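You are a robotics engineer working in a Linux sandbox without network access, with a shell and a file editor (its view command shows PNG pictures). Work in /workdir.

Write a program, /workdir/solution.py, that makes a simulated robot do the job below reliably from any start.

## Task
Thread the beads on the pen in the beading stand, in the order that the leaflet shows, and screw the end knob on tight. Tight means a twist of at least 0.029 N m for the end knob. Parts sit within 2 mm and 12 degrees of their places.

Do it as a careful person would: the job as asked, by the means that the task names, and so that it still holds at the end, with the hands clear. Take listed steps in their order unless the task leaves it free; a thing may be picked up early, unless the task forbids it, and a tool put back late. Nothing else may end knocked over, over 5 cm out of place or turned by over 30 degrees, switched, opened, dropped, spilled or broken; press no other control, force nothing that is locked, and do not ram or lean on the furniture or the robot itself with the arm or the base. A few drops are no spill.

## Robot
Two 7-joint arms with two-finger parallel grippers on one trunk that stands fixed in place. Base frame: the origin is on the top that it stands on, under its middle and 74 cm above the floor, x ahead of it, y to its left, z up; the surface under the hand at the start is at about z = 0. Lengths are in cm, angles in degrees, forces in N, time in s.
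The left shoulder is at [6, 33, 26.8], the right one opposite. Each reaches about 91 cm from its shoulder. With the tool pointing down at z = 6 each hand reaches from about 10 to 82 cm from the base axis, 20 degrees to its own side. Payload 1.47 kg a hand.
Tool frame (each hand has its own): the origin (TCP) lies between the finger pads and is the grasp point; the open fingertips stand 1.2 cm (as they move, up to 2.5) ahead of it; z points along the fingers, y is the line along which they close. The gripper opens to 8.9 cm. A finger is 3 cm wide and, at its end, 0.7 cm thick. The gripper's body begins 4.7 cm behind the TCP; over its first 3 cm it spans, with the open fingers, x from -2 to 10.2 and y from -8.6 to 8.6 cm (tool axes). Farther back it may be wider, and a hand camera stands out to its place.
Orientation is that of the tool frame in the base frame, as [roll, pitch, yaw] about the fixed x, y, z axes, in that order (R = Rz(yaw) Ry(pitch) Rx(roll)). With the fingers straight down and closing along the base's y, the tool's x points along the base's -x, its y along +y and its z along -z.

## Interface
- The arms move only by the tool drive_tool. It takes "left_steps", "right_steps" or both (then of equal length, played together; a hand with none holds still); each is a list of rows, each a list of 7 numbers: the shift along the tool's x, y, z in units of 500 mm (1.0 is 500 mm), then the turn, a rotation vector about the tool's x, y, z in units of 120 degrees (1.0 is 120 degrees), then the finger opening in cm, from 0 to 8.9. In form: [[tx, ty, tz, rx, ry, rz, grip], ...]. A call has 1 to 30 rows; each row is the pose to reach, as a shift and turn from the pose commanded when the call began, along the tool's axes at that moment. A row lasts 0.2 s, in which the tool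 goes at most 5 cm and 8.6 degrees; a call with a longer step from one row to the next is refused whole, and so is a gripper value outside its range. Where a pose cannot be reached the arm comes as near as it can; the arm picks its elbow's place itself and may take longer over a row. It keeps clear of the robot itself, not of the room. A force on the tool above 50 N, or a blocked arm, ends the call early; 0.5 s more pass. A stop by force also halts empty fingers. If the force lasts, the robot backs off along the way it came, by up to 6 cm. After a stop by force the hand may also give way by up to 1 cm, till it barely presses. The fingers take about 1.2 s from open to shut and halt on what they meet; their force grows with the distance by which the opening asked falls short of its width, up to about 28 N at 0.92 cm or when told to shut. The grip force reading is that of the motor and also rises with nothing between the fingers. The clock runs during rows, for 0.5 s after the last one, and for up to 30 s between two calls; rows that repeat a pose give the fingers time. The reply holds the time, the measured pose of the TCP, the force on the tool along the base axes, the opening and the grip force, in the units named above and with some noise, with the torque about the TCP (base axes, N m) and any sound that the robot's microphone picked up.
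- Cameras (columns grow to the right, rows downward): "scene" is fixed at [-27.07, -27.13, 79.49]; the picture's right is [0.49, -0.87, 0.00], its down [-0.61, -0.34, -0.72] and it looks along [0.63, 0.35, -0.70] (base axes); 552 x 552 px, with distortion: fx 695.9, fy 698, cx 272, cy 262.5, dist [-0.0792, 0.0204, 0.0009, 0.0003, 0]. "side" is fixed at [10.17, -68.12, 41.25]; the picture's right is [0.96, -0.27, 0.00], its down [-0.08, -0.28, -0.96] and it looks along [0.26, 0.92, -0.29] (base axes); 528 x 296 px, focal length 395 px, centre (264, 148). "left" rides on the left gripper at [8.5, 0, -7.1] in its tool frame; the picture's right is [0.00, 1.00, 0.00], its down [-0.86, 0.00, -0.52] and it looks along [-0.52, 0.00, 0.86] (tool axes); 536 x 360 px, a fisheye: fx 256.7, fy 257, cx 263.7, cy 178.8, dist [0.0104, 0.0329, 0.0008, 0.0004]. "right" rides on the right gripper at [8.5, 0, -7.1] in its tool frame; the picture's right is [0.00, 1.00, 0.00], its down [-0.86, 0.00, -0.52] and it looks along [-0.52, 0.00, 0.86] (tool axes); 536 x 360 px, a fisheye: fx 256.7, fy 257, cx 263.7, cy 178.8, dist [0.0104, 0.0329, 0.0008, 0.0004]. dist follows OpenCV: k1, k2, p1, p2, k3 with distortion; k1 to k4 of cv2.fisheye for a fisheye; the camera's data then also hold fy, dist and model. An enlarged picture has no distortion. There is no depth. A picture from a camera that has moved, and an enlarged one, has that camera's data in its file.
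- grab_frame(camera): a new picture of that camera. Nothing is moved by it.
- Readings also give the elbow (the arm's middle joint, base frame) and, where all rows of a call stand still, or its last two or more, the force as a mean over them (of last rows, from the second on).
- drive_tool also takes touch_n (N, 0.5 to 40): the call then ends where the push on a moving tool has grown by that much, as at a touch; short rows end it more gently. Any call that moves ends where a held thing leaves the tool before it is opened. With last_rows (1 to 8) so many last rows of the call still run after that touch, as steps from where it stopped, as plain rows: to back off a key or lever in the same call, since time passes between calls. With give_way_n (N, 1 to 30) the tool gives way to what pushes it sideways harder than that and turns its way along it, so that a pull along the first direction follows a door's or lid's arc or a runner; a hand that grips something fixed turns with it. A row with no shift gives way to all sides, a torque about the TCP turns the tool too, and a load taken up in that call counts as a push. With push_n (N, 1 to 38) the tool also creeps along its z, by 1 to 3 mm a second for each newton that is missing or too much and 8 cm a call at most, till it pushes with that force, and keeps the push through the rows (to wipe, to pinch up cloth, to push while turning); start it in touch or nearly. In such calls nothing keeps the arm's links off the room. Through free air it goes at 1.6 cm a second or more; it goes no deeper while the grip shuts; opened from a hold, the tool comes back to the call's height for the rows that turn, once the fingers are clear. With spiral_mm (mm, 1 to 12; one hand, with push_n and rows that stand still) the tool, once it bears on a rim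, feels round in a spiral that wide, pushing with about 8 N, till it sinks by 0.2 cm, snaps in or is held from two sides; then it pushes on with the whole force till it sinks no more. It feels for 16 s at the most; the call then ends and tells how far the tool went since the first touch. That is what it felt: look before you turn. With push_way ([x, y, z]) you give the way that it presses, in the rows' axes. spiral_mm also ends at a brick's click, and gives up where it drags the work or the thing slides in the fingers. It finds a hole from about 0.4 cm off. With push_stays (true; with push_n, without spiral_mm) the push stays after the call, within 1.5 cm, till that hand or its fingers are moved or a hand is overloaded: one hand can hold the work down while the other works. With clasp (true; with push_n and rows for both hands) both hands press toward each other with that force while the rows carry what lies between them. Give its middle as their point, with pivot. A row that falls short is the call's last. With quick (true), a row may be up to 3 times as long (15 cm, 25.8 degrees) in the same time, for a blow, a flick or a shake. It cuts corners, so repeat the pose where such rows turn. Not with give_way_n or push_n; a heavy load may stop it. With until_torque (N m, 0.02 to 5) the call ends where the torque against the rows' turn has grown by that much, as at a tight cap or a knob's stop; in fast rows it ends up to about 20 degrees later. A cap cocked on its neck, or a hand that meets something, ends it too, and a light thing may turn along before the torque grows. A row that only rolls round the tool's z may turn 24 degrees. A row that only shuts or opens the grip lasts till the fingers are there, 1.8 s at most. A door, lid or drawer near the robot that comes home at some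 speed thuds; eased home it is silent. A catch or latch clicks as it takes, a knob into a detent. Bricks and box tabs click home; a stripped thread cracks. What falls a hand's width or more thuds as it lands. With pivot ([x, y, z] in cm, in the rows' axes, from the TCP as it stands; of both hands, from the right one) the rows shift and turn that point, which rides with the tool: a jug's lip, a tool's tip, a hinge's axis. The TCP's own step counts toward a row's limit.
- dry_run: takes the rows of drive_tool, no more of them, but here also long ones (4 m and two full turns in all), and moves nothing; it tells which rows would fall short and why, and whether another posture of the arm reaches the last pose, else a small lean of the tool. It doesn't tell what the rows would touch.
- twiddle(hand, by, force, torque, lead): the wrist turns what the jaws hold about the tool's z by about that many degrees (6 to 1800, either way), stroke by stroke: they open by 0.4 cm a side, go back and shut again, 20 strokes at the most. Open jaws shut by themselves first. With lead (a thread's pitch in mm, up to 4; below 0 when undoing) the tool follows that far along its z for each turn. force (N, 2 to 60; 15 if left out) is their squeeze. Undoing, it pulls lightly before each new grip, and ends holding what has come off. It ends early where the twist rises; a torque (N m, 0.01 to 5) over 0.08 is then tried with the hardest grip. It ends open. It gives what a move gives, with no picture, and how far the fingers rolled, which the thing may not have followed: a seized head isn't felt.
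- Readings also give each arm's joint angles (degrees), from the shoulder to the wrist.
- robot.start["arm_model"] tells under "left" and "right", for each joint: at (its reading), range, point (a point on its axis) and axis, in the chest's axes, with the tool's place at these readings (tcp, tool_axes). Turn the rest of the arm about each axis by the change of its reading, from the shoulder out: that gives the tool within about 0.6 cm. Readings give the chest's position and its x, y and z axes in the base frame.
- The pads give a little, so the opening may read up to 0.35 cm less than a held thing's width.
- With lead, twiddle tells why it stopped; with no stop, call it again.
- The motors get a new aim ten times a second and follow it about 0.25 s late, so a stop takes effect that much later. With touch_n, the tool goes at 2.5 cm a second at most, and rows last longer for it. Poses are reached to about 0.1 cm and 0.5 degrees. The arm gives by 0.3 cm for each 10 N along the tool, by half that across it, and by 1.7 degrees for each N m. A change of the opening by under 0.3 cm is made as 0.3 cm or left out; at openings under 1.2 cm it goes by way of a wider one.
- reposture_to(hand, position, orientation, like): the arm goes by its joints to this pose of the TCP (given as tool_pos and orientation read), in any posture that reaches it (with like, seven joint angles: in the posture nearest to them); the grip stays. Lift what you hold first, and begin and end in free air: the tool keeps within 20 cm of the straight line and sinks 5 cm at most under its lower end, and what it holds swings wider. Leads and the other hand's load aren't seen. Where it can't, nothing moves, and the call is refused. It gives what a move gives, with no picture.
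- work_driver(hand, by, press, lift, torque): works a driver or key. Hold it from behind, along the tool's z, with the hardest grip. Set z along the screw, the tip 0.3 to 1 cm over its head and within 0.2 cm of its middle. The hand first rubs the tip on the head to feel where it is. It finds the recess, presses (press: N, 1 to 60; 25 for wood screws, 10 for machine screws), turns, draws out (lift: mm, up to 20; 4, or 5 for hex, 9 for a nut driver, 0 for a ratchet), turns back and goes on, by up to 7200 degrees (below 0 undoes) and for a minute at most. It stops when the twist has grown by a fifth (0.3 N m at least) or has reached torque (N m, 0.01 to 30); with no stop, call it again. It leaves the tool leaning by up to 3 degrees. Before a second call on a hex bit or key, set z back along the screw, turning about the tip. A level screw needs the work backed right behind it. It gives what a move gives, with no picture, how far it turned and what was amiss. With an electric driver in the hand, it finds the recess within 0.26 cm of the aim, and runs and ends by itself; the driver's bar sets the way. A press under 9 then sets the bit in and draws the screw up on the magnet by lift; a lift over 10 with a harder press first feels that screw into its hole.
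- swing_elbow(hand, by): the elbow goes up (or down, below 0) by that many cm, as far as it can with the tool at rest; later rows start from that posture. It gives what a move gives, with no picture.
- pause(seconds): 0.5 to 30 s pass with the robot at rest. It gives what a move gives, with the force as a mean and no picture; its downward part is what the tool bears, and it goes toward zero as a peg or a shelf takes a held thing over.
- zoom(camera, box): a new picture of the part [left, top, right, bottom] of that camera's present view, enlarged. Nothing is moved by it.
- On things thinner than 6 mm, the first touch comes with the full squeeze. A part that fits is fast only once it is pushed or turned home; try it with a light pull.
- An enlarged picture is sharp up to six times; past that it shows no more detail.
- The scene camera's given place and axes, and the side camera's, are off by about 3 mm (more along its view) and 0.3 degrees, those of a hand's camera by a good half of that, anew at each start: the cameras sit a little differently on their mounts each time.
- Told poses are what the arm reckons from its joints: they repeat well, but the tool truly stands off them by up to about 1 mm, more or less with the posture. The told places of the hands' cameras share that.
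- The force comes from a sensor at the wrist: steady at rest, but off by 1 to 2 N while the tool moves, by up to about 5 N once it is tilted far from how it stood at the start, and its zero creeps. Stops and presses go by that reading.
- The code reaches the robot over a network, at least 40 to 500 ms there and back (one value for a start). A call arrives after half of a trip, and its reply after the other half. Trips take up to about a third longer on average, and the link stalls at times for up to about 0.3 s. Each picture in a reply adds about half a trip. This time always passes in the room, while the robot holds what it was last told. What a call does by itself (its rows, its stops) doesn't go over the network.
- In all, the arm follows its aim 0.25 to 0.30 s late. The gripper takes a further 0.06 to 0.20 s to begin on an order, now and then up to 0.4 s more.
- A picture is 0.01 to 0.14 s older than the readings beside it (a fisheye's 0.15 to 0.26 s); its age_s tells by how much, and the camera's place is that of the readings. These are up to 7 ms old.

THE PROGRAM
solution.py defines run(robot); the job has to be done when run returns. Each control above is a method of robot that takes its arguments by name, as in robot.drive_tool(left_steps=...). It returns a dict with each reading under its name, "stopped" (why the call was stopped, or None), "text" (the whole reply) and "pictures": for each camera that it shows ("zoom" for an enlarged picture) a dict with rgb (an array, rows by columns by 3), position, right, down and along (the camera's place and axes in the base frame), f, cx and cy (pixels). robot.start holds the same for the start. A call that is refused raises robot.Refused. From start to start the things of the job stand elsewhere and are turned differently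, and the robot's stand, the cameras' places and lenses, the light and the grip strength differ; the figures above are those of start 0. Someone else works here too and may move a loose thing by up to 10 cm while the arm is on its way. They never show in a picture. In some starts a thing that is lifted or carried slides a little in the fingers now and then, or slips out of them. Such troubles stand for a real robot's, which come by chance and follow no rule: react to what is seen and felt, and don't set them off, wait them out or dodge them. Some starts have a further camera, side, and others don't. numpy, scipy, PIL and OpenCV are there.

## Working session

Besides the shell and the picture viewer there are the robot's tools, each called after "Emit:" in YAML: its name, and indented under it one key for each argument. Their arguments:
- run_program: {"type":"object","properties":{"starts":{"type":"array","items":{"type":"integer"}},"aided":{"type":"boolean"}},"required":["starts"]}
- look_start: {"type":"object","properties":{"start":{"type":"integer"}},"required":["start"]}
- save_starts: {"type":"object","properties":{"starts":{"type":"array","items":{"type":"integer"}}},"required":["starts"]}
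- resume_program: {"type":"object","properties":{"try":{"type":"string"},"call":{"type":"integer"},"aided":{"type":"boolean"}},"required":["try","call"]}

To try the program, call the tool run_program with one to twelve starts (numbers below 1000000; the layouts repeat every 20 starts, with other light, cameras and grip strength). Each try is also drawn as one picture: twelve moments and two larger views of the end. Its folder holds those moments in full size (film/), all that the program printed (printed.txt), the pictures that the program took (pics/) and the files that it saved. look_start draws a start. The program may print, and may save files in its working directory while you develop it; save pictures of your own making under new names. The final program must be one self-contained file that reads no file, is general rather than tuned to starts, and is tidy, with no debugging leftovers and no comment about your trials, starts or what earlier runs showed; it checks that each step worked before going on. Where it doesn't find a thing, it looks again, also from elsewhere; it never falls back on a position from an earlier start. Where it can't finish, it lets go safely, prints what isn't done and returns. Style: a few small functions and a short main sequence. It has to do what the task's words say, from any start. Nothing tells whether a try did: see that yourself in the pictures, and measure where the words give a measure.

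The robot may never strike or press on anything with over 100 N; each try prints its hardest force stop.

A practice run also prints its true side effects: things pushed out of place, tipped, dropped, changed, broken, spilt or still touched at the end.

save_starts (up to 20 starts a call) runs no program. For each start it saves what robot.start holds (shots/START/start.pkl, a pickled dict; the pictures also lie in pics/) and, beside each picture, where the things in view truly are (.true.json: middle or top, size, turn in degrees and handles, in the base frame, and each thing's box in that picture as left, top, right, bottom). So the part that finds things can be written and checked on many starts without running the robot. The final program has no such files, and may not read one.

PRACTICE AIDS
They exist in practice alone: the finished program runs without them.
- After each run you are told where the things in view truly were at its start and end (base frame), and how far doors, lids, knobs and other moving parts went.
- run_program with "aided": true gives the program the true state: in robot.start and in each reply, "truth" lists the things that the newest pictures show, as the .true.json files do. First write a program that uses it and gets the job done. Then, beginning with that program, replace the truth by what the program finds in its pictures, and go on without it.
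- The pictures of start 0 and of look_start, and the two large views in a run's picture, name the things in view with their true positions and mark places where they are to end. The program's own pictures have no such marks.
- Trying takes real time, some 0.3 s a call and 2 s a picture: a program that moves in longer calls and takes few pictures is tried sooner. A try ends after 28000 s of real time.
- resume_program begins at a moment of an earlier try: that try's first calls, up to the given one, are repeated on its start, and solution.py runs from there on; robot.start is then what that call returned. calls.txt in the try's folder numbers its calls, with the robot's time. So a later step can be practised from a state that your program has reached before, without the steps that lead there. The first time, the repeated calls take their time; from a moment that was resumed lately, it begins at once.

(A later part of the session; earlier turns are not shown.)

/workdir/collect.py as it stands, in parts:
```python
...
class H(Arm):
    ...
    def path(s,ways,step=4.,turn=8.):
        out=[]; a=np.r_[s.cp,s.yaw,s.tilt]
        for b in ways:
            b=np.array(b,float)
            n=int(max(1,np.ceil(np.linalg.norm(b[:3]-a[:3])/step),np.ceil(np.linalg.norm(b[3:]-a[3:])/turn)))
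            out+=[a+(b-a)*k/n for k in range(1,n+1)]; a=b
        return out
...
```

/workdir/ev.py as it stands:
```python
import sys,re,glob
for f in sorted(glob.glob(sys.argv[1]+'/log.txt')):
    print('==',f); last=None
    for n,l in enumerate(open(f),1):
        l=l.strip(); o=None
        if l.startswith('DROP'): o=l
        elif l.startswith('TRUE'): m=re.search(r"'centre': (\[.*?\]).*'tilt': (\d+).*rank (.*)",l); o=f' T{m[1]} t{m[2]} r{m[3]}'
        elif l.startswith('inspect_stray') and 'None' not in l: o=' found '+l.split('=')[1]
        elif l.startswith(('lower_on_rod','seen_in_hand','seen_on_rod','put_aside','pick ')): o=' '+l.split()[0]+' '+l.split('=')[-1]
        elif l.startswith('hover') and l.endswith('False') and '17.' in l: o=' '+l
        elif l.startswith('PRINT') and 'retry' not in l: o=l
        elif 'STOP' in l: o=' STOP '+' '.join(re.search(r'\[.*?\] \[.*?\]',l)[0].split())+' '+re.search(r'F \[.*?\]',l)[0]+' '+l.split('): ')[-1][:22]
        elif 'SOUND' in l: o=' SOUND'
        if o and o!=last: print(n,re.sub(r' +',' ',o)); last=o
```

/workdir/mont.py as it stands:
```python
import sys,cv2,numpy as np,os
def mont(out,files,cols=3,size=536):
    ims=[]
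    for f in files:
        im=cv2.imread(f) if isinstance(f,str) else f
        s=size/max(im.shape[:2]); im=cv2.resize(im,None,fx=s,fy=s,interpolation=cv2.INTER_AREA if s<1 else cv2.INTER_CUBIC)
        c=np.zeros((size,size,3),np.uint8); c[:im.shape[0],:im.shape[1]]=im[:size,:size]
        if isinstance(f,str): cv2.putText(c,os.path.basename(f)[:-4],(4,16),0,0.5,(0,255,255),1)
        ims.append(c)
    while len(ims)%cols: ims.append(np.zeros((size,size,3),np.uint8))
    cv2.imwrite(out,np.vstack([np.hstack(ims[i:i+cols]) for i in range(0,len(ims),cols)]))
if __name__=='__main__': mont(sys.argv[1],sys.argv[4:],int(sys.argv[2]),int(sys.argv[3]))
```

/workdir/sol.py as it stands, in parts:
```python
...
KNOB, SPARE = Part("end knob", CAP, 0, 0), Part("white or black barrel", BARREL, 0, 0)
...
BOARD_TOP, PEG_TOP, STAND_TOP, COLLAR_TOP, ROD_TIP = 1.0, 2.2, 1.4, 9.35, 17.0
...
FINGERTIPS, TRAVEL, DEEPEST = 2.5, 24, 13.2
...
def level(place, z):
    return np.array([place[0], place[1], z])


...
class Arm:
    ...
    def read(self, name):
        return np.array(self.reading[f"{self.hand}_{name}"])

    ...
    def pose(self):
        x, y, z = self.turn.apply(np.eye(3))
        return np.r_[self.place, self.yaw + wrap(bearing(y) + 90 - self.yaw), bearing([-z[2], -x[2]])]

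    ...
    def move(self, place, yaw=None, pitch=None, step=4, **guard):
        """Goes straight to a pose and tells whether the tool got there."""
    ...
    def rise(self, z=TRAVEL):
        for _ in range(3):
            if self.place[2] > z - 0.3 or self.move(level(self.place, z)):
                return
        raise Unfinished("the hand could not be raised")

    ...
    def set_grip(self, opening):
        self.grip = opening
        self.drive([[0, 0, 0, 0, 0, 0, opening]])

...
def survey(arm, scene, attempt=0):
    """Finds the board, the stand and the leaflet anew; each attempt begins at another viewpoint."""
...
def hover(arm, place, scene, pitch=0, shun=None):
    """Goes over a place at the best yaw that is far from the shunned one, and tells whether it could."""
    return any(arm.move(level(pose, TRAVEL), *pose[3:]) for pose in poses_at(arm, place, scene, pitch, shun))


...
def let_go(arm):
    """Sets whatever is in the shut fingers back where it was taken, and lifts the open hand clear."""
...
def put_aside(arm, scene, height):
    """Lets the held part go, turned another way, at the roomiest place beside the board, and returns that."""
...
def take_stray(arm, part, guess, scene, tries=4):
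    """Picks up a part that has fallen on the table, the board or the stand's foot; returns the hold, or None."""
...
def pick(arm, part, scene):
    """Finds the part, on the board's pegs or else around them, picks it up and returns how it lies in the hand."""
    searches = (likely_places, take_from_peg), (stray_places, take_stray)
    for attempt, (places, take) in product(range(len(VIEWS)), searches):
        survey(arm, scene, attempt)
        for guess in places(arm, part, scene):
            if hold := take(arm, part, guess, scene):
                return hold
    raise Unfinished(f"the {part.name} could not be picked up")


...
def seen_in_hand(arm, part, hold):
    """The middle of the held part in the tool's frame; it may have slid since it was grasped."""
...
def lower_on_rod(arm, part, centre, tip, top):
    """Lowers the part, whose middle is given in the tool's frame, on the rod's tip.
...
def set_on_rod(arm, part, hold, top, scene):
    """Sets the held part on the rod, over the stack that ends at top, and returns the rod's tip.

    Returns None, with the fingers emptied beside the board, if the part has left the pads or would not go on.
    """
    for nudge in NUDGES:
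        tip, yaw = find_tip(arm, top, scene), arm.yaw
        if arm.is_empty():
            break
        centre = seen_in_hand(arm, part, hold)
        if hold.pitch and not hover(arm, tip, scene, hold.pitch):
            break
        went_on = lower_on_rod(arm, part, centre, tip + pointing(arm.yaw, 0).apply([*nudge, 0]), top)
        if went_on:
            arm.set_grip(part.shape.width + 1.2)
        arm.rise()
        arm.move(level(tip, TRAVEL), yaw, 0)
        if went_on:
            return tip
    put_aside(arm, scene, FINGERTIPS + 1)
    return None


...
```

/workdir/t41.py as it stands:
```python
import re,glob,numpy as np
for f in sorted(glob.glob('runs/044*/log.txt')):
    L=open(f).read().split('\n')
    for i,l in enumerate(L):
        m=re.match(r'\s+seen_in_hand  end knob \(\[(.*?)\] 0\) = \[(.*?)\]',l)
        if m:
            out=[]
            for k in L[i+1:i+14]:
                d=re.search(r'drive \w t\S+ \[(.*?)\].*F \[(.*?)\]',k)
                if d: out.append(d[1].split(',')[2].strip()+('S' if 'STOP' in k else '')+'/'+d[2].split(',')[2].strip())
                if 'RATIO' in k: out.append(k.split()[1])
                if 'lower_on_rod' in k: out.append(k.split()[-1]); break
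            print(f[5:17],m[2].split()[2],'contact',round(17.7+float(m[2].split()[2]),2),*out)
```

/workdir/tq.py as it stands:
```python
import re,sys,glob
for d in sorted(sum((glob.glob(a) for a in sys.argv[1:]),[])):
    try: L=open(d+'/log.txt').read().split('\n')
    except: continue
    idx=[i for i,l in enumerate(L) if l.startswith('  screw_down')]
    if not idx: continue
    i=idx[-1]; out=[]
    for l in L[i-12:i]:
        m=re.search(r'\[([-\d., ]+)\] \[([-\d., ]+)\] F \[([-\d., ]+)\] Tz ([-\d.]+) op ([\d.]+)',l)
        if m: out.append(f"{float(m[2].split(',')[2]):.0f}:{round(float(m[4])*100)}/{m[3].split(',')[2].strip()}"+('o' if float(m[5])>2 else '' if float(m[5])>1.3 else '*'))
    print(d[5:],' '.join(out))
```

```bash
cd /workdir && sed -n '/^fasten>/,/^screw_down>/p' runs/045_start615/log.txt | grep -E "seen_in_hand  |fit_shape \(\) CAP|STOP|lower_on|RATIO" | cut -c1-130;  python3 tq.py 'runs/045*' | cut -c1-200
```

```text
  seen_in_hand  end knob ([0.  0.  1.6] 0) = [-0.01 -0.07  1.6 ]
    #31 drive l t532.4 [27.98, 12.45, 18.81] [179.9, 0.1, -43.2] F [0.4, 0.2, 0.7] Tz 0.0 op 1.2 j [ 53 -32  -9 152  -5  59   4] S
RATIO 1.091
RATIO 8.715
  lower_on_rod  end knob [-0.01 -0.07  1.6 ] [28.   12.52 17.  ] 16.130 = True
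045_start615 -43:1/2.5* -74:1/3.2* -103:-1/2.5* -133:2/2.9* -133:1/0.3o 47:1/0.1o 47:1/0.1* 47:0/2.7* 17:3/2.5* 2:5/3.4* -13:9/2.9* -13:1/0.2o
```

Emit:
resume_program:
  try: "runs/040_start609"
  call: 366

```text
start 609: the program ran to its end; ended at 617 s after 132 calls; force stops 0; side effects: none; picture: runs/046_start609/film.png
truly, at the start (base frame, cm): beadable pen middle [18.0, 17.5, 9.2], turned -90.0 degrees; disc bead middle [22.0, -5.5, 2.6], turned 97.0 degrees; spacer bead middle [16.0, 6.5, 2.5], turned 97.0 degrees; disc bead middle [17.9, -10.2, 2.6], turned 97.0 degrees; spacer bead middle [16.5, 2.3, 2.5], turned 97.0 degrees; glitter ball bead middle [21.1, 2.8, 3.1], turned 97.0 degrees; spacer bead middle [17.0, -1.9, 2.5], turned 97.0 degrees; disc bead middle [23.0, -13.8, 2.6], turned 97.0 degrees; spacer bead middle [17.4, -6.0, 2.5], turned 97.0 degrees; disc bead middle [18.4, -14.4, 2.6], turned 97.0 degrees; end knob middle [20.6, 7.0, 2.9], turned 97.0 degrees; beading leaflet middle [46.3, 5.4, 13.3], turned -97.0 degrees; folded purple t-shirt middle [38.0, -33.0, 3.1], turned -89.0 degrees; folded purple t-shirt middle [39.0, -32.5, 1.0], turned -91.0 degrees; barrel bead middle [21.5, -1.3, 2.9], turned 97.0 degrees; barrel bead middle [22.5, -9.7, 2.9], turned 97.0 degrees
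truly, at the end (base frame, cm): beadable pen middle [18.0, 17.5, 9.2], turned -90.0 degrees; disc bead middle [18.0, 17.5, 9.8], turned 93.0 degrees; spacer bead middle [18.0, 17.5, 10.4], turned 35.0 degrees; disc bead middle [18.0, 17.5, 11.0], turned 115.0 degrees; spacer bead middle [18.0, 17.5, 11.6], turned 44.0 degrees; glitter ball bead middle [17.9, 17.5, 12.8], turned 106.0 degrees; spacer bead middle [17.9, 17.5, 14.0], turned 61.0 degrees; disc bead middle [17.9, 17.5, 14.6], turned 106.0 degrees; spacer bead middle [17.9, 17.5, 15.2], turned 106.0 degrees; disc bead middle [18.0, 17.5, 15.8], turned 106.0 degrees; end knob middle [26.3, 7.9, 0.7], turned -17.0 degrees; barrel bead middle [21.6, -1.3, 2.9], turned 97.0 degrees; beading leaflet middle [46.3, 5.4, 13.3], turned -97.0 degrees; beading stand middle [18.0, 17.5, 2.6], turned -90.0 degrees; bead board middle [19.5, -3.7, 1.3], turned -83.0 degrees; barrel bead middle [22.5, -9.7, 2.9], turned 97.0 degrees
None False
```

```bash
cd /workdir && sed -n '/^fasten>/,$p' runs/046_start609/log.txt | grep -E "seen_in_hand  |fit_shape \(\) |STOP|lower_on|RATIO|find_tip  |, 1[89]\.[0-9]*\] \[" | grep -v ROD | cut -c1-112 | head -50; grep -n "find_tip  \|calibrate" runs/046_start609/log.txt | head -4; python3 mont.py v/m.png 4 330 $(ls runs/046_start609/z/*.jpg | grep -E "seen_in|pen_f" | head -8)
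```

```text
  find_tip  16.130  = [17.97 17.55 17.  ]
  seen_in_hand  end knob ([0.  0.  1.6] 0) = [-0.19 -0.06  0.97]
    #27 drive l t510.2 [18.06, 17.4, 19.38] [180.0, 0.0, -51.4] F [-0.8, 0.8, 0.1] Tz -0.01 op 1.2 j [ 45 -61   
    #28 drive l t511.9 [18.07, 17.28, 18.57] [-180.0, -0.1, -51.2] F [-0.6, 0.5, 1.0] Tz -0.02 op 1.2 j [ 45 -61
    #30 drive l t513.4 [18.08, 17.33, 19.34] [-180.0, -0.1, -51.1] F [-0.8, 0.6, 0.2] Tz -0.02 op 1.2 j [ 45 -61
RATIO 7.961
RATIO 1.937
  lower_on_rod  end knob [-0.19 -0.06  0.97] [17.97 17.55 17.  ] 16.130 = False
  find_tip  16.130  = [17.97 17.55 17.  ]
  seen_in_hand  end knob ([0.  0.  1.6] 0) = [-0.34 -0.11  0.93]
    #42 drive l t524.6 [18.11, 17.41, 19.29] [179.8, 0.2, -51.2] F [-0.7, 0.4, 0.0] Tz -0.01 op 1.2 j [ 44 -61  
    #43 drive l t526.2 [18.03, 17.31, 18.57] [-179.9, -0.2, -51.7] F [-0.7, 0.7, 1.3] Tz -0.02 op 1.2 j [ 45 -61
    #45 drive l t527.7 [18.01, 17.33, 19.35] [-179.9, -0.1, -51.2] F [-0.6, 0.6, -0.2] Tz -0.02 op 1.2 j [ 44 -6
RATIO 7.367
RATIO 2.194
  lower_on_rod  end knob [-0.34 -0.11  0.93] [17.88 17.67 17.  ] 16.130 = False
  find_tip  16.130  = [17.99 17.51 17.  ]
  seen_in_hand  end knob ([0.  0.  1.6] 0) = [-0.35 -0.06  0.72]
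    #57 drive l t538.4 [18.24, 17.07, 19.15] [180.0, 0.0, -51.1] F [-0.8, 0.5, 0.2] Tz -0.02 op 1.2 j [ 44 -60  
    #58 drive l t539.9 [18.28, 17.05, 18.56] [180.0, 0.1, -51.1] F [-0.6, 0.3, 1.0] Tz -0.01 op 1.2 j [ 44 -60  
    #60 drive l t541.4 [18.28, 17.05, 19.36] [-180.0, 0.1, -51.6] F [-0.3, 0.3, 0.1] Tz -0.02 op 1.2 j [ 44 -60 
RATIO 8.182
RATIO 1.433
  lower_on_rod  end knob [-0.35 -0.06  0.72] [18.09 17.39 17.  ] 16.130 = False
  find_tip  16.130  = [18.09 17.5  17.  ]
  seen_in_hand  end knob ([0.  0.  1.6] 0) = [-0.36 -0.06  0.73]
    #72 drive l t552.5 [18.19, 17.07, 19.17] [-179.9, -0.3, -51.1] F [-0.8, 0.2, 0.0] Tz -0.01 op 1.2 j [ 43 -60
    #73 drive l t554.0 [18.22, 17.05, 18.57] [-179.9, -0.2, -51.1] F [-0.8, 0.2, 0.8] Tz -0.01 op 1.2 j [ 43 -60
    #75 drive l t555.5 [18.17, 17.08, 19.35] [179.8, 0.2, -51.6] F [-0.9, 0.2, 0.0] Tz -0.02 op 1.2 j [ 43 -60  
RATIO 7.959
RATIO 1.445
  lower_on_rod  end knob [-0.36 -0.06  0.73] [17.97 17.41 17.  ] 16.130 = False
  find_tip  16.130  = [18.02 17.41 17.  ]
  seen_in_hand  end knob ([0.  0.  1.6] 0) = [-0.38 -0.06  0.78]
    #87 drive l t566.2 [18.24, 17.21, 19.13] [179.8, -0.1, -51.1] F [-0.5, 0.5, -0.2] Tz -0.01 op 1.2 j [ 43 -60
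    #88 drive l t567.6 [18.34, 17.17, 18.57] [-179.9, 0.2, -51.1] F [-0.8, 0.1, 1.1] Tz -0.01 op 1.2 j [ 43 -60 
    #90 drive l t569.1 [18.35, 17.17, 19.31] [-179.9, 0.2, -51.6] F [-1.0, 0.4, -0.3] Tz -0.02 op 1.2 j [ 43 -60
RATIO 7.402
RATIO 2.516
  lower_on_rod  end knob [-0.38 -0.06  0.78] [18.14 17.51 17.  ] 16.130 = False
  find_tip  16.130  = [18.   17.49 17.  ]
  seen_in_hand  end knob ([0.  0.  1.6] 0) = [ 0.21 -0.04  2.37]
    #103 drive l t581.4 [17.67, 17.8, 18.77] [-180.0, 0.0, -51.6] F [-0.6, 0.2, -0.2] Tz -0.01 op 1.2 j [ 43 -63
    #105 drive l t582.9 [17.66, 17.83, 19.51] [-180.0, 0.0, -51.6] F [-0.9, 0.3, -0.1] Tz -0.02 op 1.2 j [ 42 -6
RATIO 6.708
RATIO 2.548
  lower_on_rod  end knob [ 0.21 -0.04  2.37] [17.81 17.73 17.  ] 16.130 = False
  find_tip  16.130  = [17.97 17.5  17.  ]
  seen_in_hand  end knob ([0.  0.  1.6] 0) = [ 0.34 -0.14  2.12]
    #118 drive l t595.3 [17.82, 17.48, 18.74] [180.0, 0.1, -51.3] F [-0.9, 0.5, 0.0] Tz -0.01 op 1.2 j [ 43 -62 
8:calibrate>  16.130 
20:  find_tip  16.130  = [18.03 17.65 17.  ]
32:  find_tip  16.130  -51.340 = [18.04 17.54 17.  ]
33:  calibrate  16.130  = None
```

View /workdir/v/m.png

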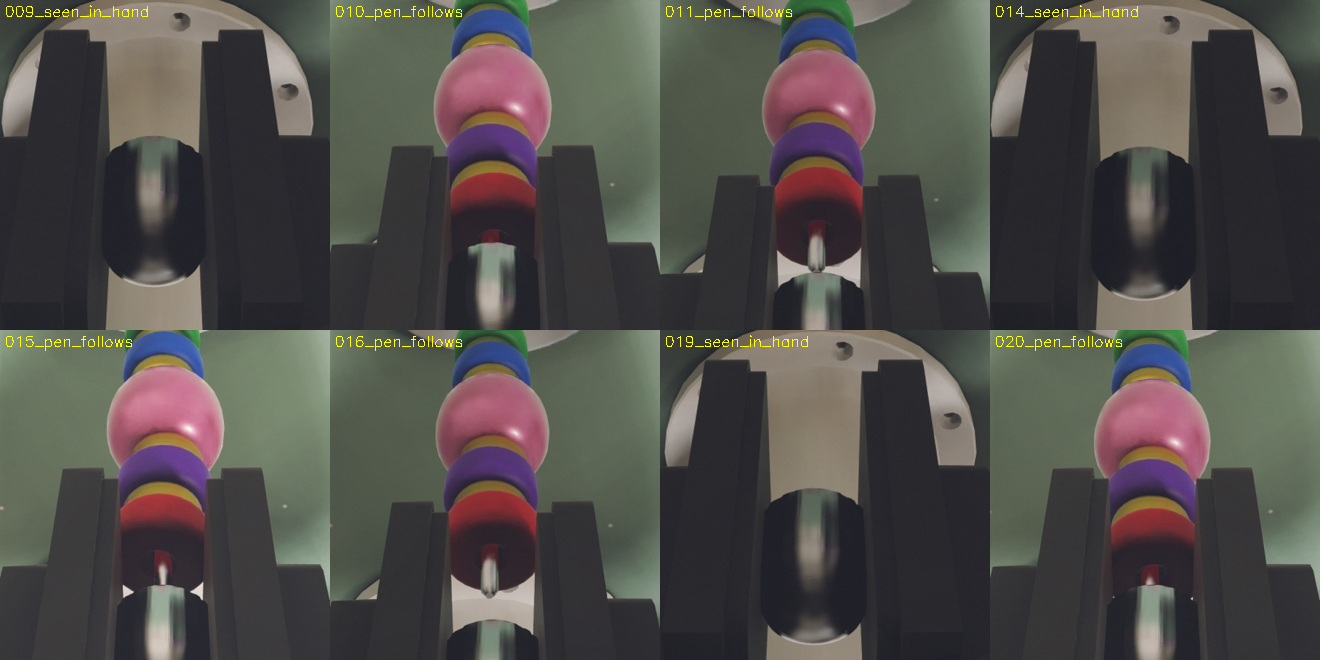

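```bash
cd /workdir && python3 - <<'E'
s=open('sol.py').read()
def rep(a,b):
    global s
    assert s.count(a)==1,a
    s=s.replace(a,b)
rep('''        centre = seen_in_hand(arm, part, hold)
        if hold.pitch and not hover(arm, tip, scene, hold.pitch):
            break
''','''        centre = seen_in_hand(arm, part, hold)
        too_deep = part is KNOB and ROD_TIP + part.shape.height / 2 + centre[2] < top + FINGERTIPS + 0.25
        if not hover(arm, tip, scene, hold.pitch) if hold.pitch else too_deep:
            break
''')
rep('''    put_aside(arm, scene, FINGERTIPS + 1)
''','''    put_aside(arm, scene, FINGERTIPS + 0.15)
''')
rep('''        too_deep = part is KNOB and ROD_TIP + part.shape.height / 2 + centre[2] < top + FINGERTIPS + 0.25
        if not hover(arm, tip, scene, hold.pitch) if hold.pitch else too_deep:
            break
''','''        too_deep = part is KNOB and not hold.pitch and FINGERTIPS - centre[2] > part.shape.height / 2 + 0.62
        if too_deep or (hold.pitch and not hover(arm, tip, scene, hold.pitch)):
            break
''')
rep('''    Returns None, with the fingers emptied beside the board, if the part has left the pads or would not go on.
''','''    Returns None, with the fingers emptied beside the board, if the part has slid too far or would not go on.
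''')
open('sol.py','w').write(s)
E
cat > solution.py <<'E'
import sys; sys.path.insert(0,'/workdir')
import importlib, dev, numpy as np
importlib.reload(dev)
def main(S,robot,log,st):
    globals().update({k:v for k,v in S.items() if not k.startswith('__') and k!='run'})
    arm=Arm(robot,'left'); arm.yaw=0; arm.yaw=arm.pose[3]; arm.grip=0; scene={}
    log('fasten>'); tip=level(arm.place,17); yaw=arm.yaw
    on=S['lower_on_rod'](arm,KNOB,np.array([0,0,1.6]),tip,16.13); print(on,arm.place)
    arm.set_grip(2.46); arm.rise(); survey(arm,scene); hover(arm,level(tip,13.2),scene); arm.move(level(tip,24),yaw)
    print(S['screw_down'](arm,tip,scene)); let_go(arm)
def run(robot): dev.run(robot,main)
E
```

```text
(no output)
```

Emit:
resume_program:
  try: "runs/041_start615"
  call: 377

```text
start 615: the program ran to its end; ended at 709 s after 163 calls; force stops 0; side effects: none; picture: runs/047_start615/film.png
truly, at the start (base frame, cm): beadable pen middle [28.0, 12.5, 9.2], turned -90.0 degrees; disc bead middle [24.7, -14.3, 2.6], turned 61.0 degrees; spacer bead middle [26.8, -1.1, 2.5], turned 61.0 degrees; disc bead middle [18.6, -15.7, 2.6], turned 61.0 degrees; spacer bead middle [24.8, -4.8, 2.5], turned 61.0 degrees; glitter ball bead middle [28.8, -7.0, 3.1], turned 61.0 degrees; spacer bead middle [22.7, -8.4, 2.5], turned 61.0 degrees; disc bead middle [20.5, -21.7, 2.6], turned 61.0 degrees; spacer bead middle [20.7, -12.1, 2.5], turned 61.0 degrees; disc bead middle [16.5, -19.4, 2.6], turned 61.0 degrees; end knob middle [30.9, -3.4, 2.9], turned 61.0 degrees; beading leaflet middle [56.1, 13.2, 13.3], turned -78.0 degrees; folded purple t-shirt middle [48.0, -37.9, 3.1], turned -89.0 degrees; folded purple t-shirt middle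 [49.0, -37.5, 1.0], turned -91.0 degrees; beading stand middle [28.0, 12.5, 2.6], turned -90.0 degrees; barrel bead middle [26.7, -10.7, 2.9], turned 61.0 degrees
truly, at the end (base frame, cm): beadable pen middle [28.2, 12.5, 9.2], turned -100.0 degrees; disc bead middle [28.2, 12.5, 9.8], turned 73.0 degrees; spacer bead middle [28.2, 12.6, 10.4], turned 44.0 degrees; disc bead middle [28.2, 12.5, 11.0], turned 85.0 degrees; spacer bead middle [28.2, 12.6, 11.6], turned 70.0 degrees; glitter ball bead middle [28.2, 12.5, 12.8], turned 63.0 degrees; spacer bead middle [28.2, 12.5, 14.0], turned 59.0 degrees; disc bead middle [28.2, 12.5, 14.6], turned 103.0 degrees; spacer bead middle [28.2, 12.5, 15.2], turned 75.0 degrees; disc bead middle [28.2, 12.5, 15.8], turned -38.0 degrees; end knob middle [28.2, 12.5, 16.9], turned 3.0 degrees; beading stand middle [28.2, 12.5, 2.6], turned -93.0 degrees; barrel bead middle [26.7, -10.7, 2.9], turned 61.0 degrees; beading leaflet middle [56.1, 13.2, 13.3], turned -78.0 degrees; bead board middle [23.7, -11.4, 1.3], turned -119.0 degrees; barrel bead middle [22.6, -18.0, 2.9], turned 61.0 degrees
False [28.23 12.27 20.  ]
True
```

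```bash
cd /workdir && head -14 runs/047_start615/log.txt | cut -c1-150; grep -c . runs/047_start615/calls.txt; python3 mont.py v/m.png 2 300 $(ls runs/047_start615/z/*.jpg | head -2)
```

```text
    pic z/001___init__ ()
fasten>
    #2 drive l t500.1 [28.2, 12.27, 20.05] [-180.0, -0.1, -42.3] F [0.6, 0.2, -0.4] Tz 0.0 op 1.23 j [ 31 -32  11 151   7  61  -5]  
    #3 drive l t501.8 [28.25, 12.25, 19.19] [-180.0, -0.1, -42.3] F [0.5, 0.0, -0.2] Tz 0.0 op 1.23 j [ 31 -32  11 152   7  60  -5] STOP stopped in ro
    pic z/002_pen_follows ([28.19 12.28 14.5 ] 45)
    #5 drive l t503.4 [28.23, 12.27, 20.0] [-179.7, 0.3, -42.3] F [0.0, 0.2, -0.3] Tz 0.0 op 1.23 j [ 31 -32  11 150   6  62  -5]  
    pic z/003_pen_follows ([28.19 12.28 14.5 ] 45)
RATIO 6.981
RATIO 2.326
  pen_follows  [28.19 12.28 17.  ] = False
  lower_on_rod  end knob [0.  0.  1.6] [28.19 12.28 17.  ] 16.130 = False
PRINT False [28.23 12.27 20.  ]
    #7 drive l t504.7 [28.23, 12.26, 20.0] [-179.7, 0.3, -42.3] F [0.2, 0.1, -0.2] Tz 0.0 op 2.44 j [ 31 -32  11 150   6  62  -5]  
    #8 drive l t506.0 [28.2, 12.31, 24.01] [179.6, 0.1, -42.3] F [0.6, -0.1, 0.1] Tz -0.02 op 2.44 j [ 31 -34  10 145   6  69  -6]  
540
```

```bash
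cd /workdir && cat > shim_slide.py <<'E'
import sys; sys.path.insert(0,'/workdir')
import importlib, dev, os, numpy as np
importlib.reload(dev)
D={'620':(0.3,0.3),'622':(0.38,0.38),'623':(0.46,0.2),'627':(0.55,0),'628':(0.75,-0.3),'630':(-0.35,-0.35)}
def main(S,robot,log,st):
    dk,db=D[os.getcwd()[-3:]]; Z=S['Z']; g,l,t=S['grasp'],S['lift'],S['take_from_peg']; cur=[0]
    def take(arm,part,guess,scene):
        cur[0]=dk if part is S['KNOB'] else db
        try: return t(arm,part,guess,scene)
        finally: cur[0]=0
    S['take_from_peg']=take
    S['grasp']=lambda arm,place:g(arm,place-cur[0]*Z)
    S['lift']=lambda arm,centre,pitch:l(arm,centre-cur[0]*Z,pitch)
    S['run'](robot)
def run(robot): dev.run(robot,main)
E
cp shim_slide.py solution.py
```

```text
(no output)
```

Emit:
run_program:
  starts: [620,622,623,627,628,630]
  aided: true

```text
start 620: the program ran to its end; ended at 839 s after 519 calls; force stops 0; side effects: none; picture: runs/048_start620/film.png
truly, at the start (base frame, cm): beadable pen middle [23.0, 22.5, 9.2], turned -90.0 degrees; disc bead middle [24.7, -1.2, 2.6], turned 107.0 degrees; spacer bead middle [16.6, 9.5, 2.5], turned 107.0 degrees; disc bead middle [21.6, -6.6, 2.6], turned 107.0 degrees; spacer bead middle [17.9, 5.4, 2.5], turned 107.0 degrees; glitter ball bead middle [22.3, 6.8, 3.1], turned 107.0 degrees; spacer bead middle [19.1, 1.4, 2.5], turned 107.0 degrees; disc bead middle [27.2, -9.2, 2.6], turned 107.0 degrees; spacer bead middle [20.4, -2.6, 2.5], turned 107.0 degrees; disc bead middle [22.8, -10.6, 2.6], turned 107.0 degrees; end knob middle [21.0, 10.8, 2.9], turned 107.0 degrees; beading leaflet middle [51.8, 26.1, 13.3], turned -96.0 degrees; barrel bead middle [23.5, 2.8, 2.9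], turned 107.0 degrees; beading stand middle [23.0, 22.5, 2.6], turned -90.0 degrees; barrel bead middle [26.0, -5.2, 2.9], turned 107.0 degrees; bead board middle [21.9, 0.1, 1.3], turned -73.0 degrees
truly, at the end (base frame, cm): beadable pen middle [23.1, 22.5, 9.2], turned -97.0 degrees; disc bead middle [23.1, 22.5, 9.8], turned 125.0 degrees; spacer bead middle [23.1, 22.5, 10.4], turned 163.0 degrees; disc bead middle [23.1, 22.5, 11.0], turned 136.0 degrees; spacer bead middle [23.1, 22.5, 11.6], turned 81.0 degrees; glitter ball bead middle [23.2, 22.5, 12.8], turned 124.0 degrees; spacer bead middle [23.1, 22.5, 14.0], turned 116.0 degrees; disc bead middle [23.1, 22.5, 14.6], turned 115.0 degrees; spacer bead middle [23.1, 22.5, 15.2], turned 129.0 degrees; disc bead middle [23.1, 22.5, 15.8], turned 131.0 degrees; end knob middle [23.1, 22.5, 16.9], turned 62.0 degrees; beading stand middle [23.1, 22.5, 2.6], turned -91.0 degrees; barrel bead middle [23.5, 2.8, 2.9], turned 107.0 degrees; beading leaflet middle [51.8, 26.1, 13.3], turned -96.0 degrees; bead board middle [21.9, 0.1, 1.3], turned -73.0 degrees; barrel bead middle [26.0, -5.2, 2.9], turned 107.0 degrees
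The beads are threaded and the end knob is tight.

start 622: the program ran to its end; ended at 659 s after 518 calls; force stops 0; side effects: none; picture: runs/048_start622/film.png
truly, at the start (base frame, cm): beadable pen middle [28.0, 27.5, 9.2], turned -90.0 degrees; disc bead middle [24.4, 0.4, 2.6], turned 59.0 degrees; spacer bead middle [26.8, 13.6, 2.5], turned 59.0 degrees; disc bead middle [18.3, -0.9, 2.6], turned 59.0 degrees; spacer bead middle [24.7, 10.0, 2.5], turned 59.0 degrees; glitter ball bead middle [28.6, 7.7, 3.1], turned 59.0 degrees; spacer bead middle [22.5, 6.4, 2.5], turned 59.0 degrees; disc bead middle [20.1, -6.8, 2.6], turned 59.0 degrees; spacer bead middle [20.4, 2.8, 2.5], turned 59.0 degrees; disc bead middle [16.1, -4.5, 2.6], turned 59.0 degrees; end knob middle [30.8, 11.3, 2.9], turned 59.0 degrees; beading leaflet middle [55.5, 20.4, 13.3], turned -82.0 degrees; beading stand middle [28.0, 27.5, 2.6], turned -90.0 degrees; barrel bead middle [26.5, 4.0, 2.9], turned 59.0 degrees; folded purple t-shirt middle [48.0, -23.0, 3.1], turned -89.0 degrees; barrel bead middle [22.2, -3.2, 2.9], turned 59.0 degrees
truly, at the end (base frame, cm): beadable pen middle [28.0, 27.5, 9.2], turned -96.0 degrees; disc bead middle [28.0, 27.5, 9.8], turned 95.0 degrees; spacer bead middle [28.0, 27.5, 10.4], turned 83.0 degrees; disc bead middle [28.1, 27.5, 11.0], turned 61.0 degrees; spacer bead middle [28.0, 27.5, 11.6], turned 101.0 degrees; glitter ball bead middle [28.0, 27.5, 12.8], turned 85.0 degrees; spacer bead middle [28.0, 27.5, 14.0], turned 106.0 degrees; disc bead middle [28.0, 27.5, 14.6], turned 106.0 degrees; spacer bead middle [28.0, 27.5, 15.2], turned 96.0 degrees; disc bead middle [28.0, 27.5, 15.8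], turned 67.0 degrees; end knob middle [28.0, 27.5, 16.9], turned 32.0 degrees; beading stand middle [28.0, 27.5, 2.6], turned -90.0 degrees; beading leaflet middle [55.5, 20.4, 13.3], turned -82.0 degrees; barrel bead middle [26.5, 4.0, 2.9], turned 60.0 degrees; bead board middle [23.5, 3.4, 1.3], turned -120.0 degrees; barrel bead middle [22.2, -3.2, 2.9], turned 60.0 degrees
The beads are threaded and the end knob is tight.

start 623: the program ran to its end; ended at 690 s after 542 calls; force stops 0; side effects: none; picture: runs/048_start623/film.png
truly, at the start (base frame, cm): beadable pen middle [28.0, 17.5, 9.2], turned -90.0 degrees; disc bead middle [26.2, -7.4, 2.6], turned 99.0 degrees; spacer bead middle [19.8, 4.3, 2.5], turned 99.0 degrees; disc bead middle [22.3, -12.3, 2.6], turned 99.0 degrees; spacer bead middle [20.4, 0.2, 2.5], turned 99.0 degrees; glitter ball bead middle [25.0, 0.9, 3.1], turned 99.0 degrees; spacer bead middle [21.1, -4.0, 2.5], turned 99.0 degrees; disc bead middle [27.5, -15.7, 2.6], turned 99.0 degrees; spacer bead middle [21.7, -8.1, 2.5], turned 99.0 degrees; disc bead middle [22.9, -16.4, 2.6], turned 99.0 degrees; end knob middle [24.4, 5.0, 2.9], turned 99.0 degrees; folded purple t-shirt middle [48.0, -32.9, 3.1], turned -89.0 degrees; folded purple t-shirt middle [49.0, -32.5, 1.0], turned -91.0 degrees; beading leaflet middle [55.1, 17.2, 13.3], turned -94.0 degrees; barrel bead middle [26.9, -11.6, 2.9], turned 99.0 degrees; barrel bead middle [25.6, -3.3, 2.9], turned 99.0 degrees
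truly, at the end (base frame, cm): beadable pen middle [28.0, 17.5, 9.2], turned -96.0 degrees; disc bead middle [28.0, 17.6, 9.8], turned 114.0 degrees; spacer bead middle [28.0, 17.5, 10.4], turned 133.0 degrees; disc bead middle [28.0, 17.5, 11.0], turned 121.0 degrees; spacer bead middle [28.0, 17.5, 11.6], turned 110.0 degrees; glitter ball bead middle [28.0, 17.5, 12.8], turned 118.0 degrees; spacer bead middle [28.0, 17.5, 14.0], turned 119.0 degrees; disc bead middle [28.0, 17.5, 14.6], turned 113.0 degrees; spacer bead middle [28.1, 17.5, 15.2], turned 111.0 degrees; disc bead middle [28.0, 17.5, 15.8], turned 37.0 degrees; end knob middle [28.0, 17.5, 16.9], turned 72.0 degrees; beading stand middle [28.0, 17.5, 2.6], turned -90.0 degrees; beading leaflet middle [55.1, 17.2, 13.3], turned -94.0 degrees; barrel bead middle [25.7, -3.2, 2.9], turned 99.0 degrees; bead board middle [23.8, -5.7, 1.3], turned -81.0 degrees; barrel bead middle [27.0, -11.5, 2.9], turned 99.0 degrees
The beads are threaded and the end knob is tight.

start 627: the program ran to its end; ended at 932 s after 708 calls; force stops 0; side effects: none; picture: runs/048_start627/film.png
truly, at the start (base frame, cm): beadable pen middle [28.0, 22.5, 9.2], turned -90.0 degrees; disc bead middle [34.7, -3.5, 2.6], turned 71.0 degrees; spacer bead middle [34.4, 9.9, 2.5], turned 71.0 degrees; disc bead middle [28.9, -5.9, 2.6], turned 71.0 degrees; spacer bead middle [33.0, 6.0, 2.5], turned 71.0 degrees; glitter ball bead middle [37.4, 4.5, 3.1], turned 71.0 degrees; spacer bead middle [31.7, 2.0, 2.5], turned 71.0 degrees; disc bead middle [31.9, -11.4, 2.6], turned 71.0 degrees; spacer bead middle [30.3, -2.0, 2.5], turned 71.0 degrees; disc bead middle [27.6, -9.9, 2.6], turned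 71.0 degrees; end knob middle [38.7, 8.5, 2.9], turned 71.0 degrees; beading leaflet middle [56.6, 17.9, 13.3], turned -98.0 degrees; barrel bead middle [36.0, 0.5, 2.9], turned 71.0 degrees; beading stand middle [28.0, 22.5, 2.6], turned -90.0 degrees; bead board middle [33.2, -0.7, 1.3], turned -109.0 degrees; barrel bead middle [33.3, -7.4, 2.9], turned 71.0 degrees
truly, at the end (base frame, cm): beadable pen middle [28.0, 22.5, 9.2], turned -97.0 degrees; disc bead middle [28.0, 22.5, 9.8], turned 78.0 degrees; spacer bead middle [28.0, 22.5, 10.4], turned 72.0 degrees; disc bead middle [28.1, 22.5, 11.0], turned 97.0 degrees; spacer bead middle [28.0, 22.5, 11.6], turned 93.0 degrees; glitter ball bead middle [28.0, 22.5, 12.8], turned 114.0 degrees; spacer bead middle [28.0, 22.5, 14.0], turned 69.0 degrees; disc bead middle [28.0, 22.5, 14.6], turned 96.0 degrees; spacer bead middle [28.0, 22.5, 15.2], turned 78.0 degrees; disc bead middle [28.0, 22.5, 15.8], turned 99.0 degrees; end knob middle [28.0, 22.5, 16.9], turned 140.0 degrees; beading stand middle [28.0, 22.5, 2.6], turned -90.0 degrees; beading leaflet middle [56.6, 17.9, 13.3], turned -98.0 degrees; barrel bead middle [36.0, 0.5, 2.9], turned 71.0 degrees; bead board middle [33.1, -0.8, 1.3], turned -109.0 degrees; barrel bead middle [33.3, -7.5, 2.9], turned 71.0 degrees
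The beads are threaded and the end knob is tight.

start 628: the program ran to its end; ended at 870 s after 528 calls; force stops 0; side effects: none; picture: runs/048_start628/film.png
truly, at the start (base frame, cm): beadable pen middle [18.0, 12.5, 9.2], turned -90.0 degrees; disc bead middle [21.7, -8.7, 2.6], turned 120.0 degrees; spacer bead middle [11.5, 0.0, 2.5], turned 120.0 degrees; disc bead middle [19.8, -14.6, 2.6], turned 120.0 degrees; spacer bead middle [13.5, -3.7, 2.5], turned 120.0 degrees; glitter ball bead middle [17.5, -1.4, 3.1], turned 120.0 degrees; spacer bead middle [15.6, -7.3, 2.5], turned 120.0 degrees; disc bead middle [25.9, -16.0, 2.6], turned 120.0 degrees; spacer bead middle [17.7, -11.0, 2.5], turned 120.0 degrees; disc bead middle [21.9, -18.2, 2.6], turned 120.0 degrees; end knob middle [15.4, 2.3, 2.9], turned 120.0 degrees; beading leaflet middle [44.9, 1.6, 13.3], turned -93.0 degrees; folded purple t-shirt middle [38.0, -38.0, 3.1], turned -89.0 degrees; folded purple t-shirt middle [39.0, -37.5, 1.0], turned -91.0 degrees; barrel bead middle [23.8, -12.3, 2.9], turned 120.0 degrees; barrel bead middle [19.6, -5.0, 2.9], turned 120.0 degrees
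truly, at the end (base frame, cm): beadable pen middle [18.1, 12.5, 9.2], turned -98.0 degrees; disc bead middle [18.1, 12.5, 9.8], turned 131.0 degrees; spacer bead middle [18.1, 12.5, 10.4], turned 40.0 degrees; disc bead middle [18.1, 12.4, 11.0], turned 135.0 degrees; spacer bead middle [18.1, 12.4, 11.6], turned 75.0 degrees; glitter ball bead middle [18.1, 12.5, 12.8], turned 85.0 degrees; spacer bead middle [18.1, 12.4, 14.0], turned 87.0 degrees; disc bead middle [18.1, 12.4, 14.6], turned 123.0 degrees; spacer bead middle [18.1, 12.5, 15.2], turned 131.0 degrees; disc bead middle [18.1, 12.5, 15.8], turned 130.0 degrees; end knob middle [18.1, 12.5, 16.9], turned -42.0 degrees; beading stand middle [18.1, 12.5, 2.6], turned -91.0 degrees; barrel bead middle [19.7, -5.0, 2.9], turned 120.0 degrees; beading leaflet middle [44.9, 1.6, 13.3], turned -93.0 degrees; bead board middle [18.7, -8.0, 1.3], turned -60.0 degrees; barrel bead middle [23.9, -12.3, 2.9], turned 120.0 degrees
The beads are threaded and the end knob is tight.

start 630: the program ran to its end; ended at 799 s after 515 calls; force stops 0; side effects: none; picture: runs/048_start630/film.png
truly, at the start (base frame, cm): beadable pen middle [28.0, 12.5, 9.2], turned -90.0 degrees; disc bead middle [27.7, -8.4, 2.6], turned 122.0 degrees; spacer bead middle [17.1, -0.2, 2.5], turned 122.0 degrees; disc bead middle [26.1, -14.4, 2.6], turned 122.0 degrees; spacer bead middle [19.4, -3.7, 2.5], turned 122.0 degrees; glitter ball bead middle [23.2, -1.3, 3.1], turned 122.0 degrees; spacer bead middle [21.6, -7.3, 2.5], turned 122.0 degrees; disc bead middle [32.2, -15.5, 2.6], turned 122.0 degrees; spacer bead middle [23.8, -10.8, 2.5], turned 122.0 degrees; disc bead middle [28.3,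 -17.9, 2.6], turned 122.0 degrees; end knob middle [21.0, 2.3, 2.9], turned 122.0 degrees; beading leaflet middle [54.0, 15.9, 13.3], turned -75.0 degrees; beading stand middle [28.0, 12.5, 2.6], turned -90.0 degrees; barrel bead middle [25.5, -4.8, 2.9], turned 122.0 degrees; barrel bead middle [30.0, -11.9, 2.9], turned 122.0 degrees; folded purple t-shirt middle [48.0, -37.9, 3.1], turned -89.0 degrees
truly, at the end (base frame, cm): beadable pen middle [28.0, 12.5, 9.2], turned -96.0 degrees; disc bead middle [28.0, 12.5, 9.8], turned 138.0 degrees; spacer bead middle [28.1, 12.5, 10.4], turned 82.0 degrees; disc bead middle [28.1, 12.5, 11.0], turned 146.0 degrees; spacer bead middle [28.1, 12.5, 11.6], turned 124.0 degrees; glitter ball bead middle [28.0, 12.5, 12.8], turned 139.0 degrees; spacer bead middle [28.1, 12.5, 14.0], turned 156.0 degrees; disc bead middle [28.0, 12.5, 14.6], turned 135.0 degrees; spacer bead middle [28.0, 12.5, 15.2], turned 150.0 degrees; disc bead middle [28.1, 12.5, 15.8], turned 142.0 degrees; end knob middle [28.0, 12.5, 16.9], turned 97.0 degrees; beading stand middle [28.0, 12.5, 2.6], turned -90.0 degrees; barrel bead middle [25.5, -4.8, 2.9], turned 122.0 degrees; beading leaflet middle [54.0, 15.9, 13.3], turned -75.0 degrees; bead board middle [24.7, -7.8, 1.3], turned -58.0 degrees; barrel bead middle [30.0, -11.9, 2.9], turned 122.0 degrees
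The beads are threaded and the end knob is tight.
```

```bash
cd /workdir && sed -i 's#runs/044\*#runs/048*#' t41.py && python3 t41.py; for d in runs/048*; do echo $d $(grep -E "seen_in_hand  " $d/log.txt | sed -E 's/.*= \[ *([-0-9.]+) +([-0-9.]+) +([-0-9.]+) *\]/\1,\3/' | tr '\n' ' ') False:$(grep -c "lower_on_rod.*False" $d/log.txt); done; python3 ev.py runs/048_start627 | tail -22 | cut -c1-110
```

```text
048_start620 1.46 contact 19.16 19.87/0.0 18.65S/0.6 True
048_start622 1.31 contact 19.01 19.73/0.2 18.57S/0.1 True
048_start623 1.19 contact 18.89 19.52/-0.8 18.79S/-1.0 19.63/-0.8 7.906 1.331 False
048_start623 1.19 contact 18.89 19.61/-0.8 18.63S/0.3 True
048_start627 1.01 contact 18.71 23.93/-0.3 24.03/-0.3 24.02/-0.3 2.62/0.0 2.62/0.0 23.99/-0.2 41.0/0.0
048_start627 1.82 contact 19.52 20.27/0.1 19.19S/0.3 19.98/-0.6 0.646 8.27 19.19/0.5 True
048_start628 1.55 contact 19.25 19.92/0.1 18.56S/0.9 True
048_start630 2.09 contact 19.79 20.47/-0.3 19.31S/0.7 20.06/-0.5 0.548 9.534 19.34/-0.4 True
runs/048_start620 -0.15,1.18 -0.07,1.52 -0.04,1.24 -0.16,1.26 -0.12,0.77 -0.08,1.32 -0.13,1.23 -0.01,1.36 -0.13,1.31 -0.17,1.46 False:0
runs/048_start622 -0.05,0.96 -0.08,1.22 -0.12,1.11 -0.13,1.19 -0.17,0.54 -0.24,1.24 -0.06,0.91 -0.04,1.05 -0.05,1.06 -0.04,1.31 False:0
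runs/048_start623 -0.09,1.43 -0.05,1.56 -0.07,1.42 -0.12,1.38 -0.08,0.76 -0.12,1.34 0.04,1.04 -0.03,1.55 -0.09,1.39 -0.15,1.19 -0.13,1.19 False:1
runs/048_start627 -0.06,1.4 -0.02,1.49 -0.04,1.4 -0.05,1.52 0.01,0.92 -0.01,1.56 -0.01,1.47 0.03,1.57 -0.04,1.48 0.02,1.01 -0.11,1.82 False:0
runs/048_start628 -0.05,1.73 -0.02,1.47 -0.08,1.83 -0.15,1.88 -0.17,1.22 -0.03,1.94 -0.11,1.83 -0.02,1.96 -0.01,1.88 0.02,1.55 False:0
runs/048_start630 -0.09,1.94 -0.02,1.97 -0.05,1.89 -0.,1.99 0.02,1.27 -0.07,1.97 -0.14,1.9 -0.06,2.02 -0.1,1.89 -0.14,2.09 False:0
429  seen_on_rod True
461  pick ([ 0. -0.02 1.47] 0)
477  seen_in_hand [-0.01 0.05 1.47]
480  lower_on_rod True
488  seen_on_rod True
520  pick ([0.06 0.05 1.57] 0)
536  seen_in_hand [0.03 0.06 1.57]
539  lower_on_rod True
547  seen_on_rod True
579  pick ([-0.01 0.01 1.49] 0)
595  seen_in_hand [-0.04 0.02 1.48]
598  lower_on_rod True
606  seen_on_rod True
650  pick ([0.02 0.04 1.63] 0)
667  seen_in_hand [0.02 0.02 1.01]
677  put_aside [24.62 1.93 0.65]
893  found ([24.76 1.79 0.7 ] 0 0)
902  pick ([-0.07 0.03 1.82] 0)
918  seen_in_hand [-0.11 0.03 1.82]
920  STOP [28.27, 22.35, 19.19] [179.9, 0.0, -24.8] F [0.6, -0.2, 0.3] the force on the tool 
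928  lower_on_rod True
1070 PRINT The beads are threaded and the end knob is tight.
```

```bash
cd /workdir && python3 - <<'E'
s=open('sol.py').read()
def rep(a,b):
    global s
    assert s.count(a)==1,a
    s=s.replace(a,b)
rep('''    put_aside(arm, scene, FINGERTIPS + 0.15)
''','''    scene[part] = put_aside(arm, scene, FINGERTIPS + 0.15)
''')
rep('''    """Finds the part, on the board's pegs or else around them, picks it up and returns how it lies in the hand."""
''','''    """Finds the part, where it was put aside, on the pegs or around them; picks it up and returns the hold."""
    if part in scene and (hold := take_stray(arm, part, scene.pop(part), scene)):
        return hold
''')
open('sol.py','w').write(s)
t=open('shim_slide.py').read()
t=t.replace("D={","D={'631':(0.6,0),'633':(0.3j,0.3j),'634':(-0.3j,-0.3j),")
t=t.replace("place-cur[0]*Z","place-off(arm)").replace("centre-cur[0]*Z","centre-off(arm)").replace("    def take(","    off=lambda arm:cur[0].real*Z+cur[0].imag*S['heading'](arm.yaw)\n    def take(")
open('shim_slide.py','w').write(t)
E
cp shim_slide.py solution.py
```

```text
(no output)
```

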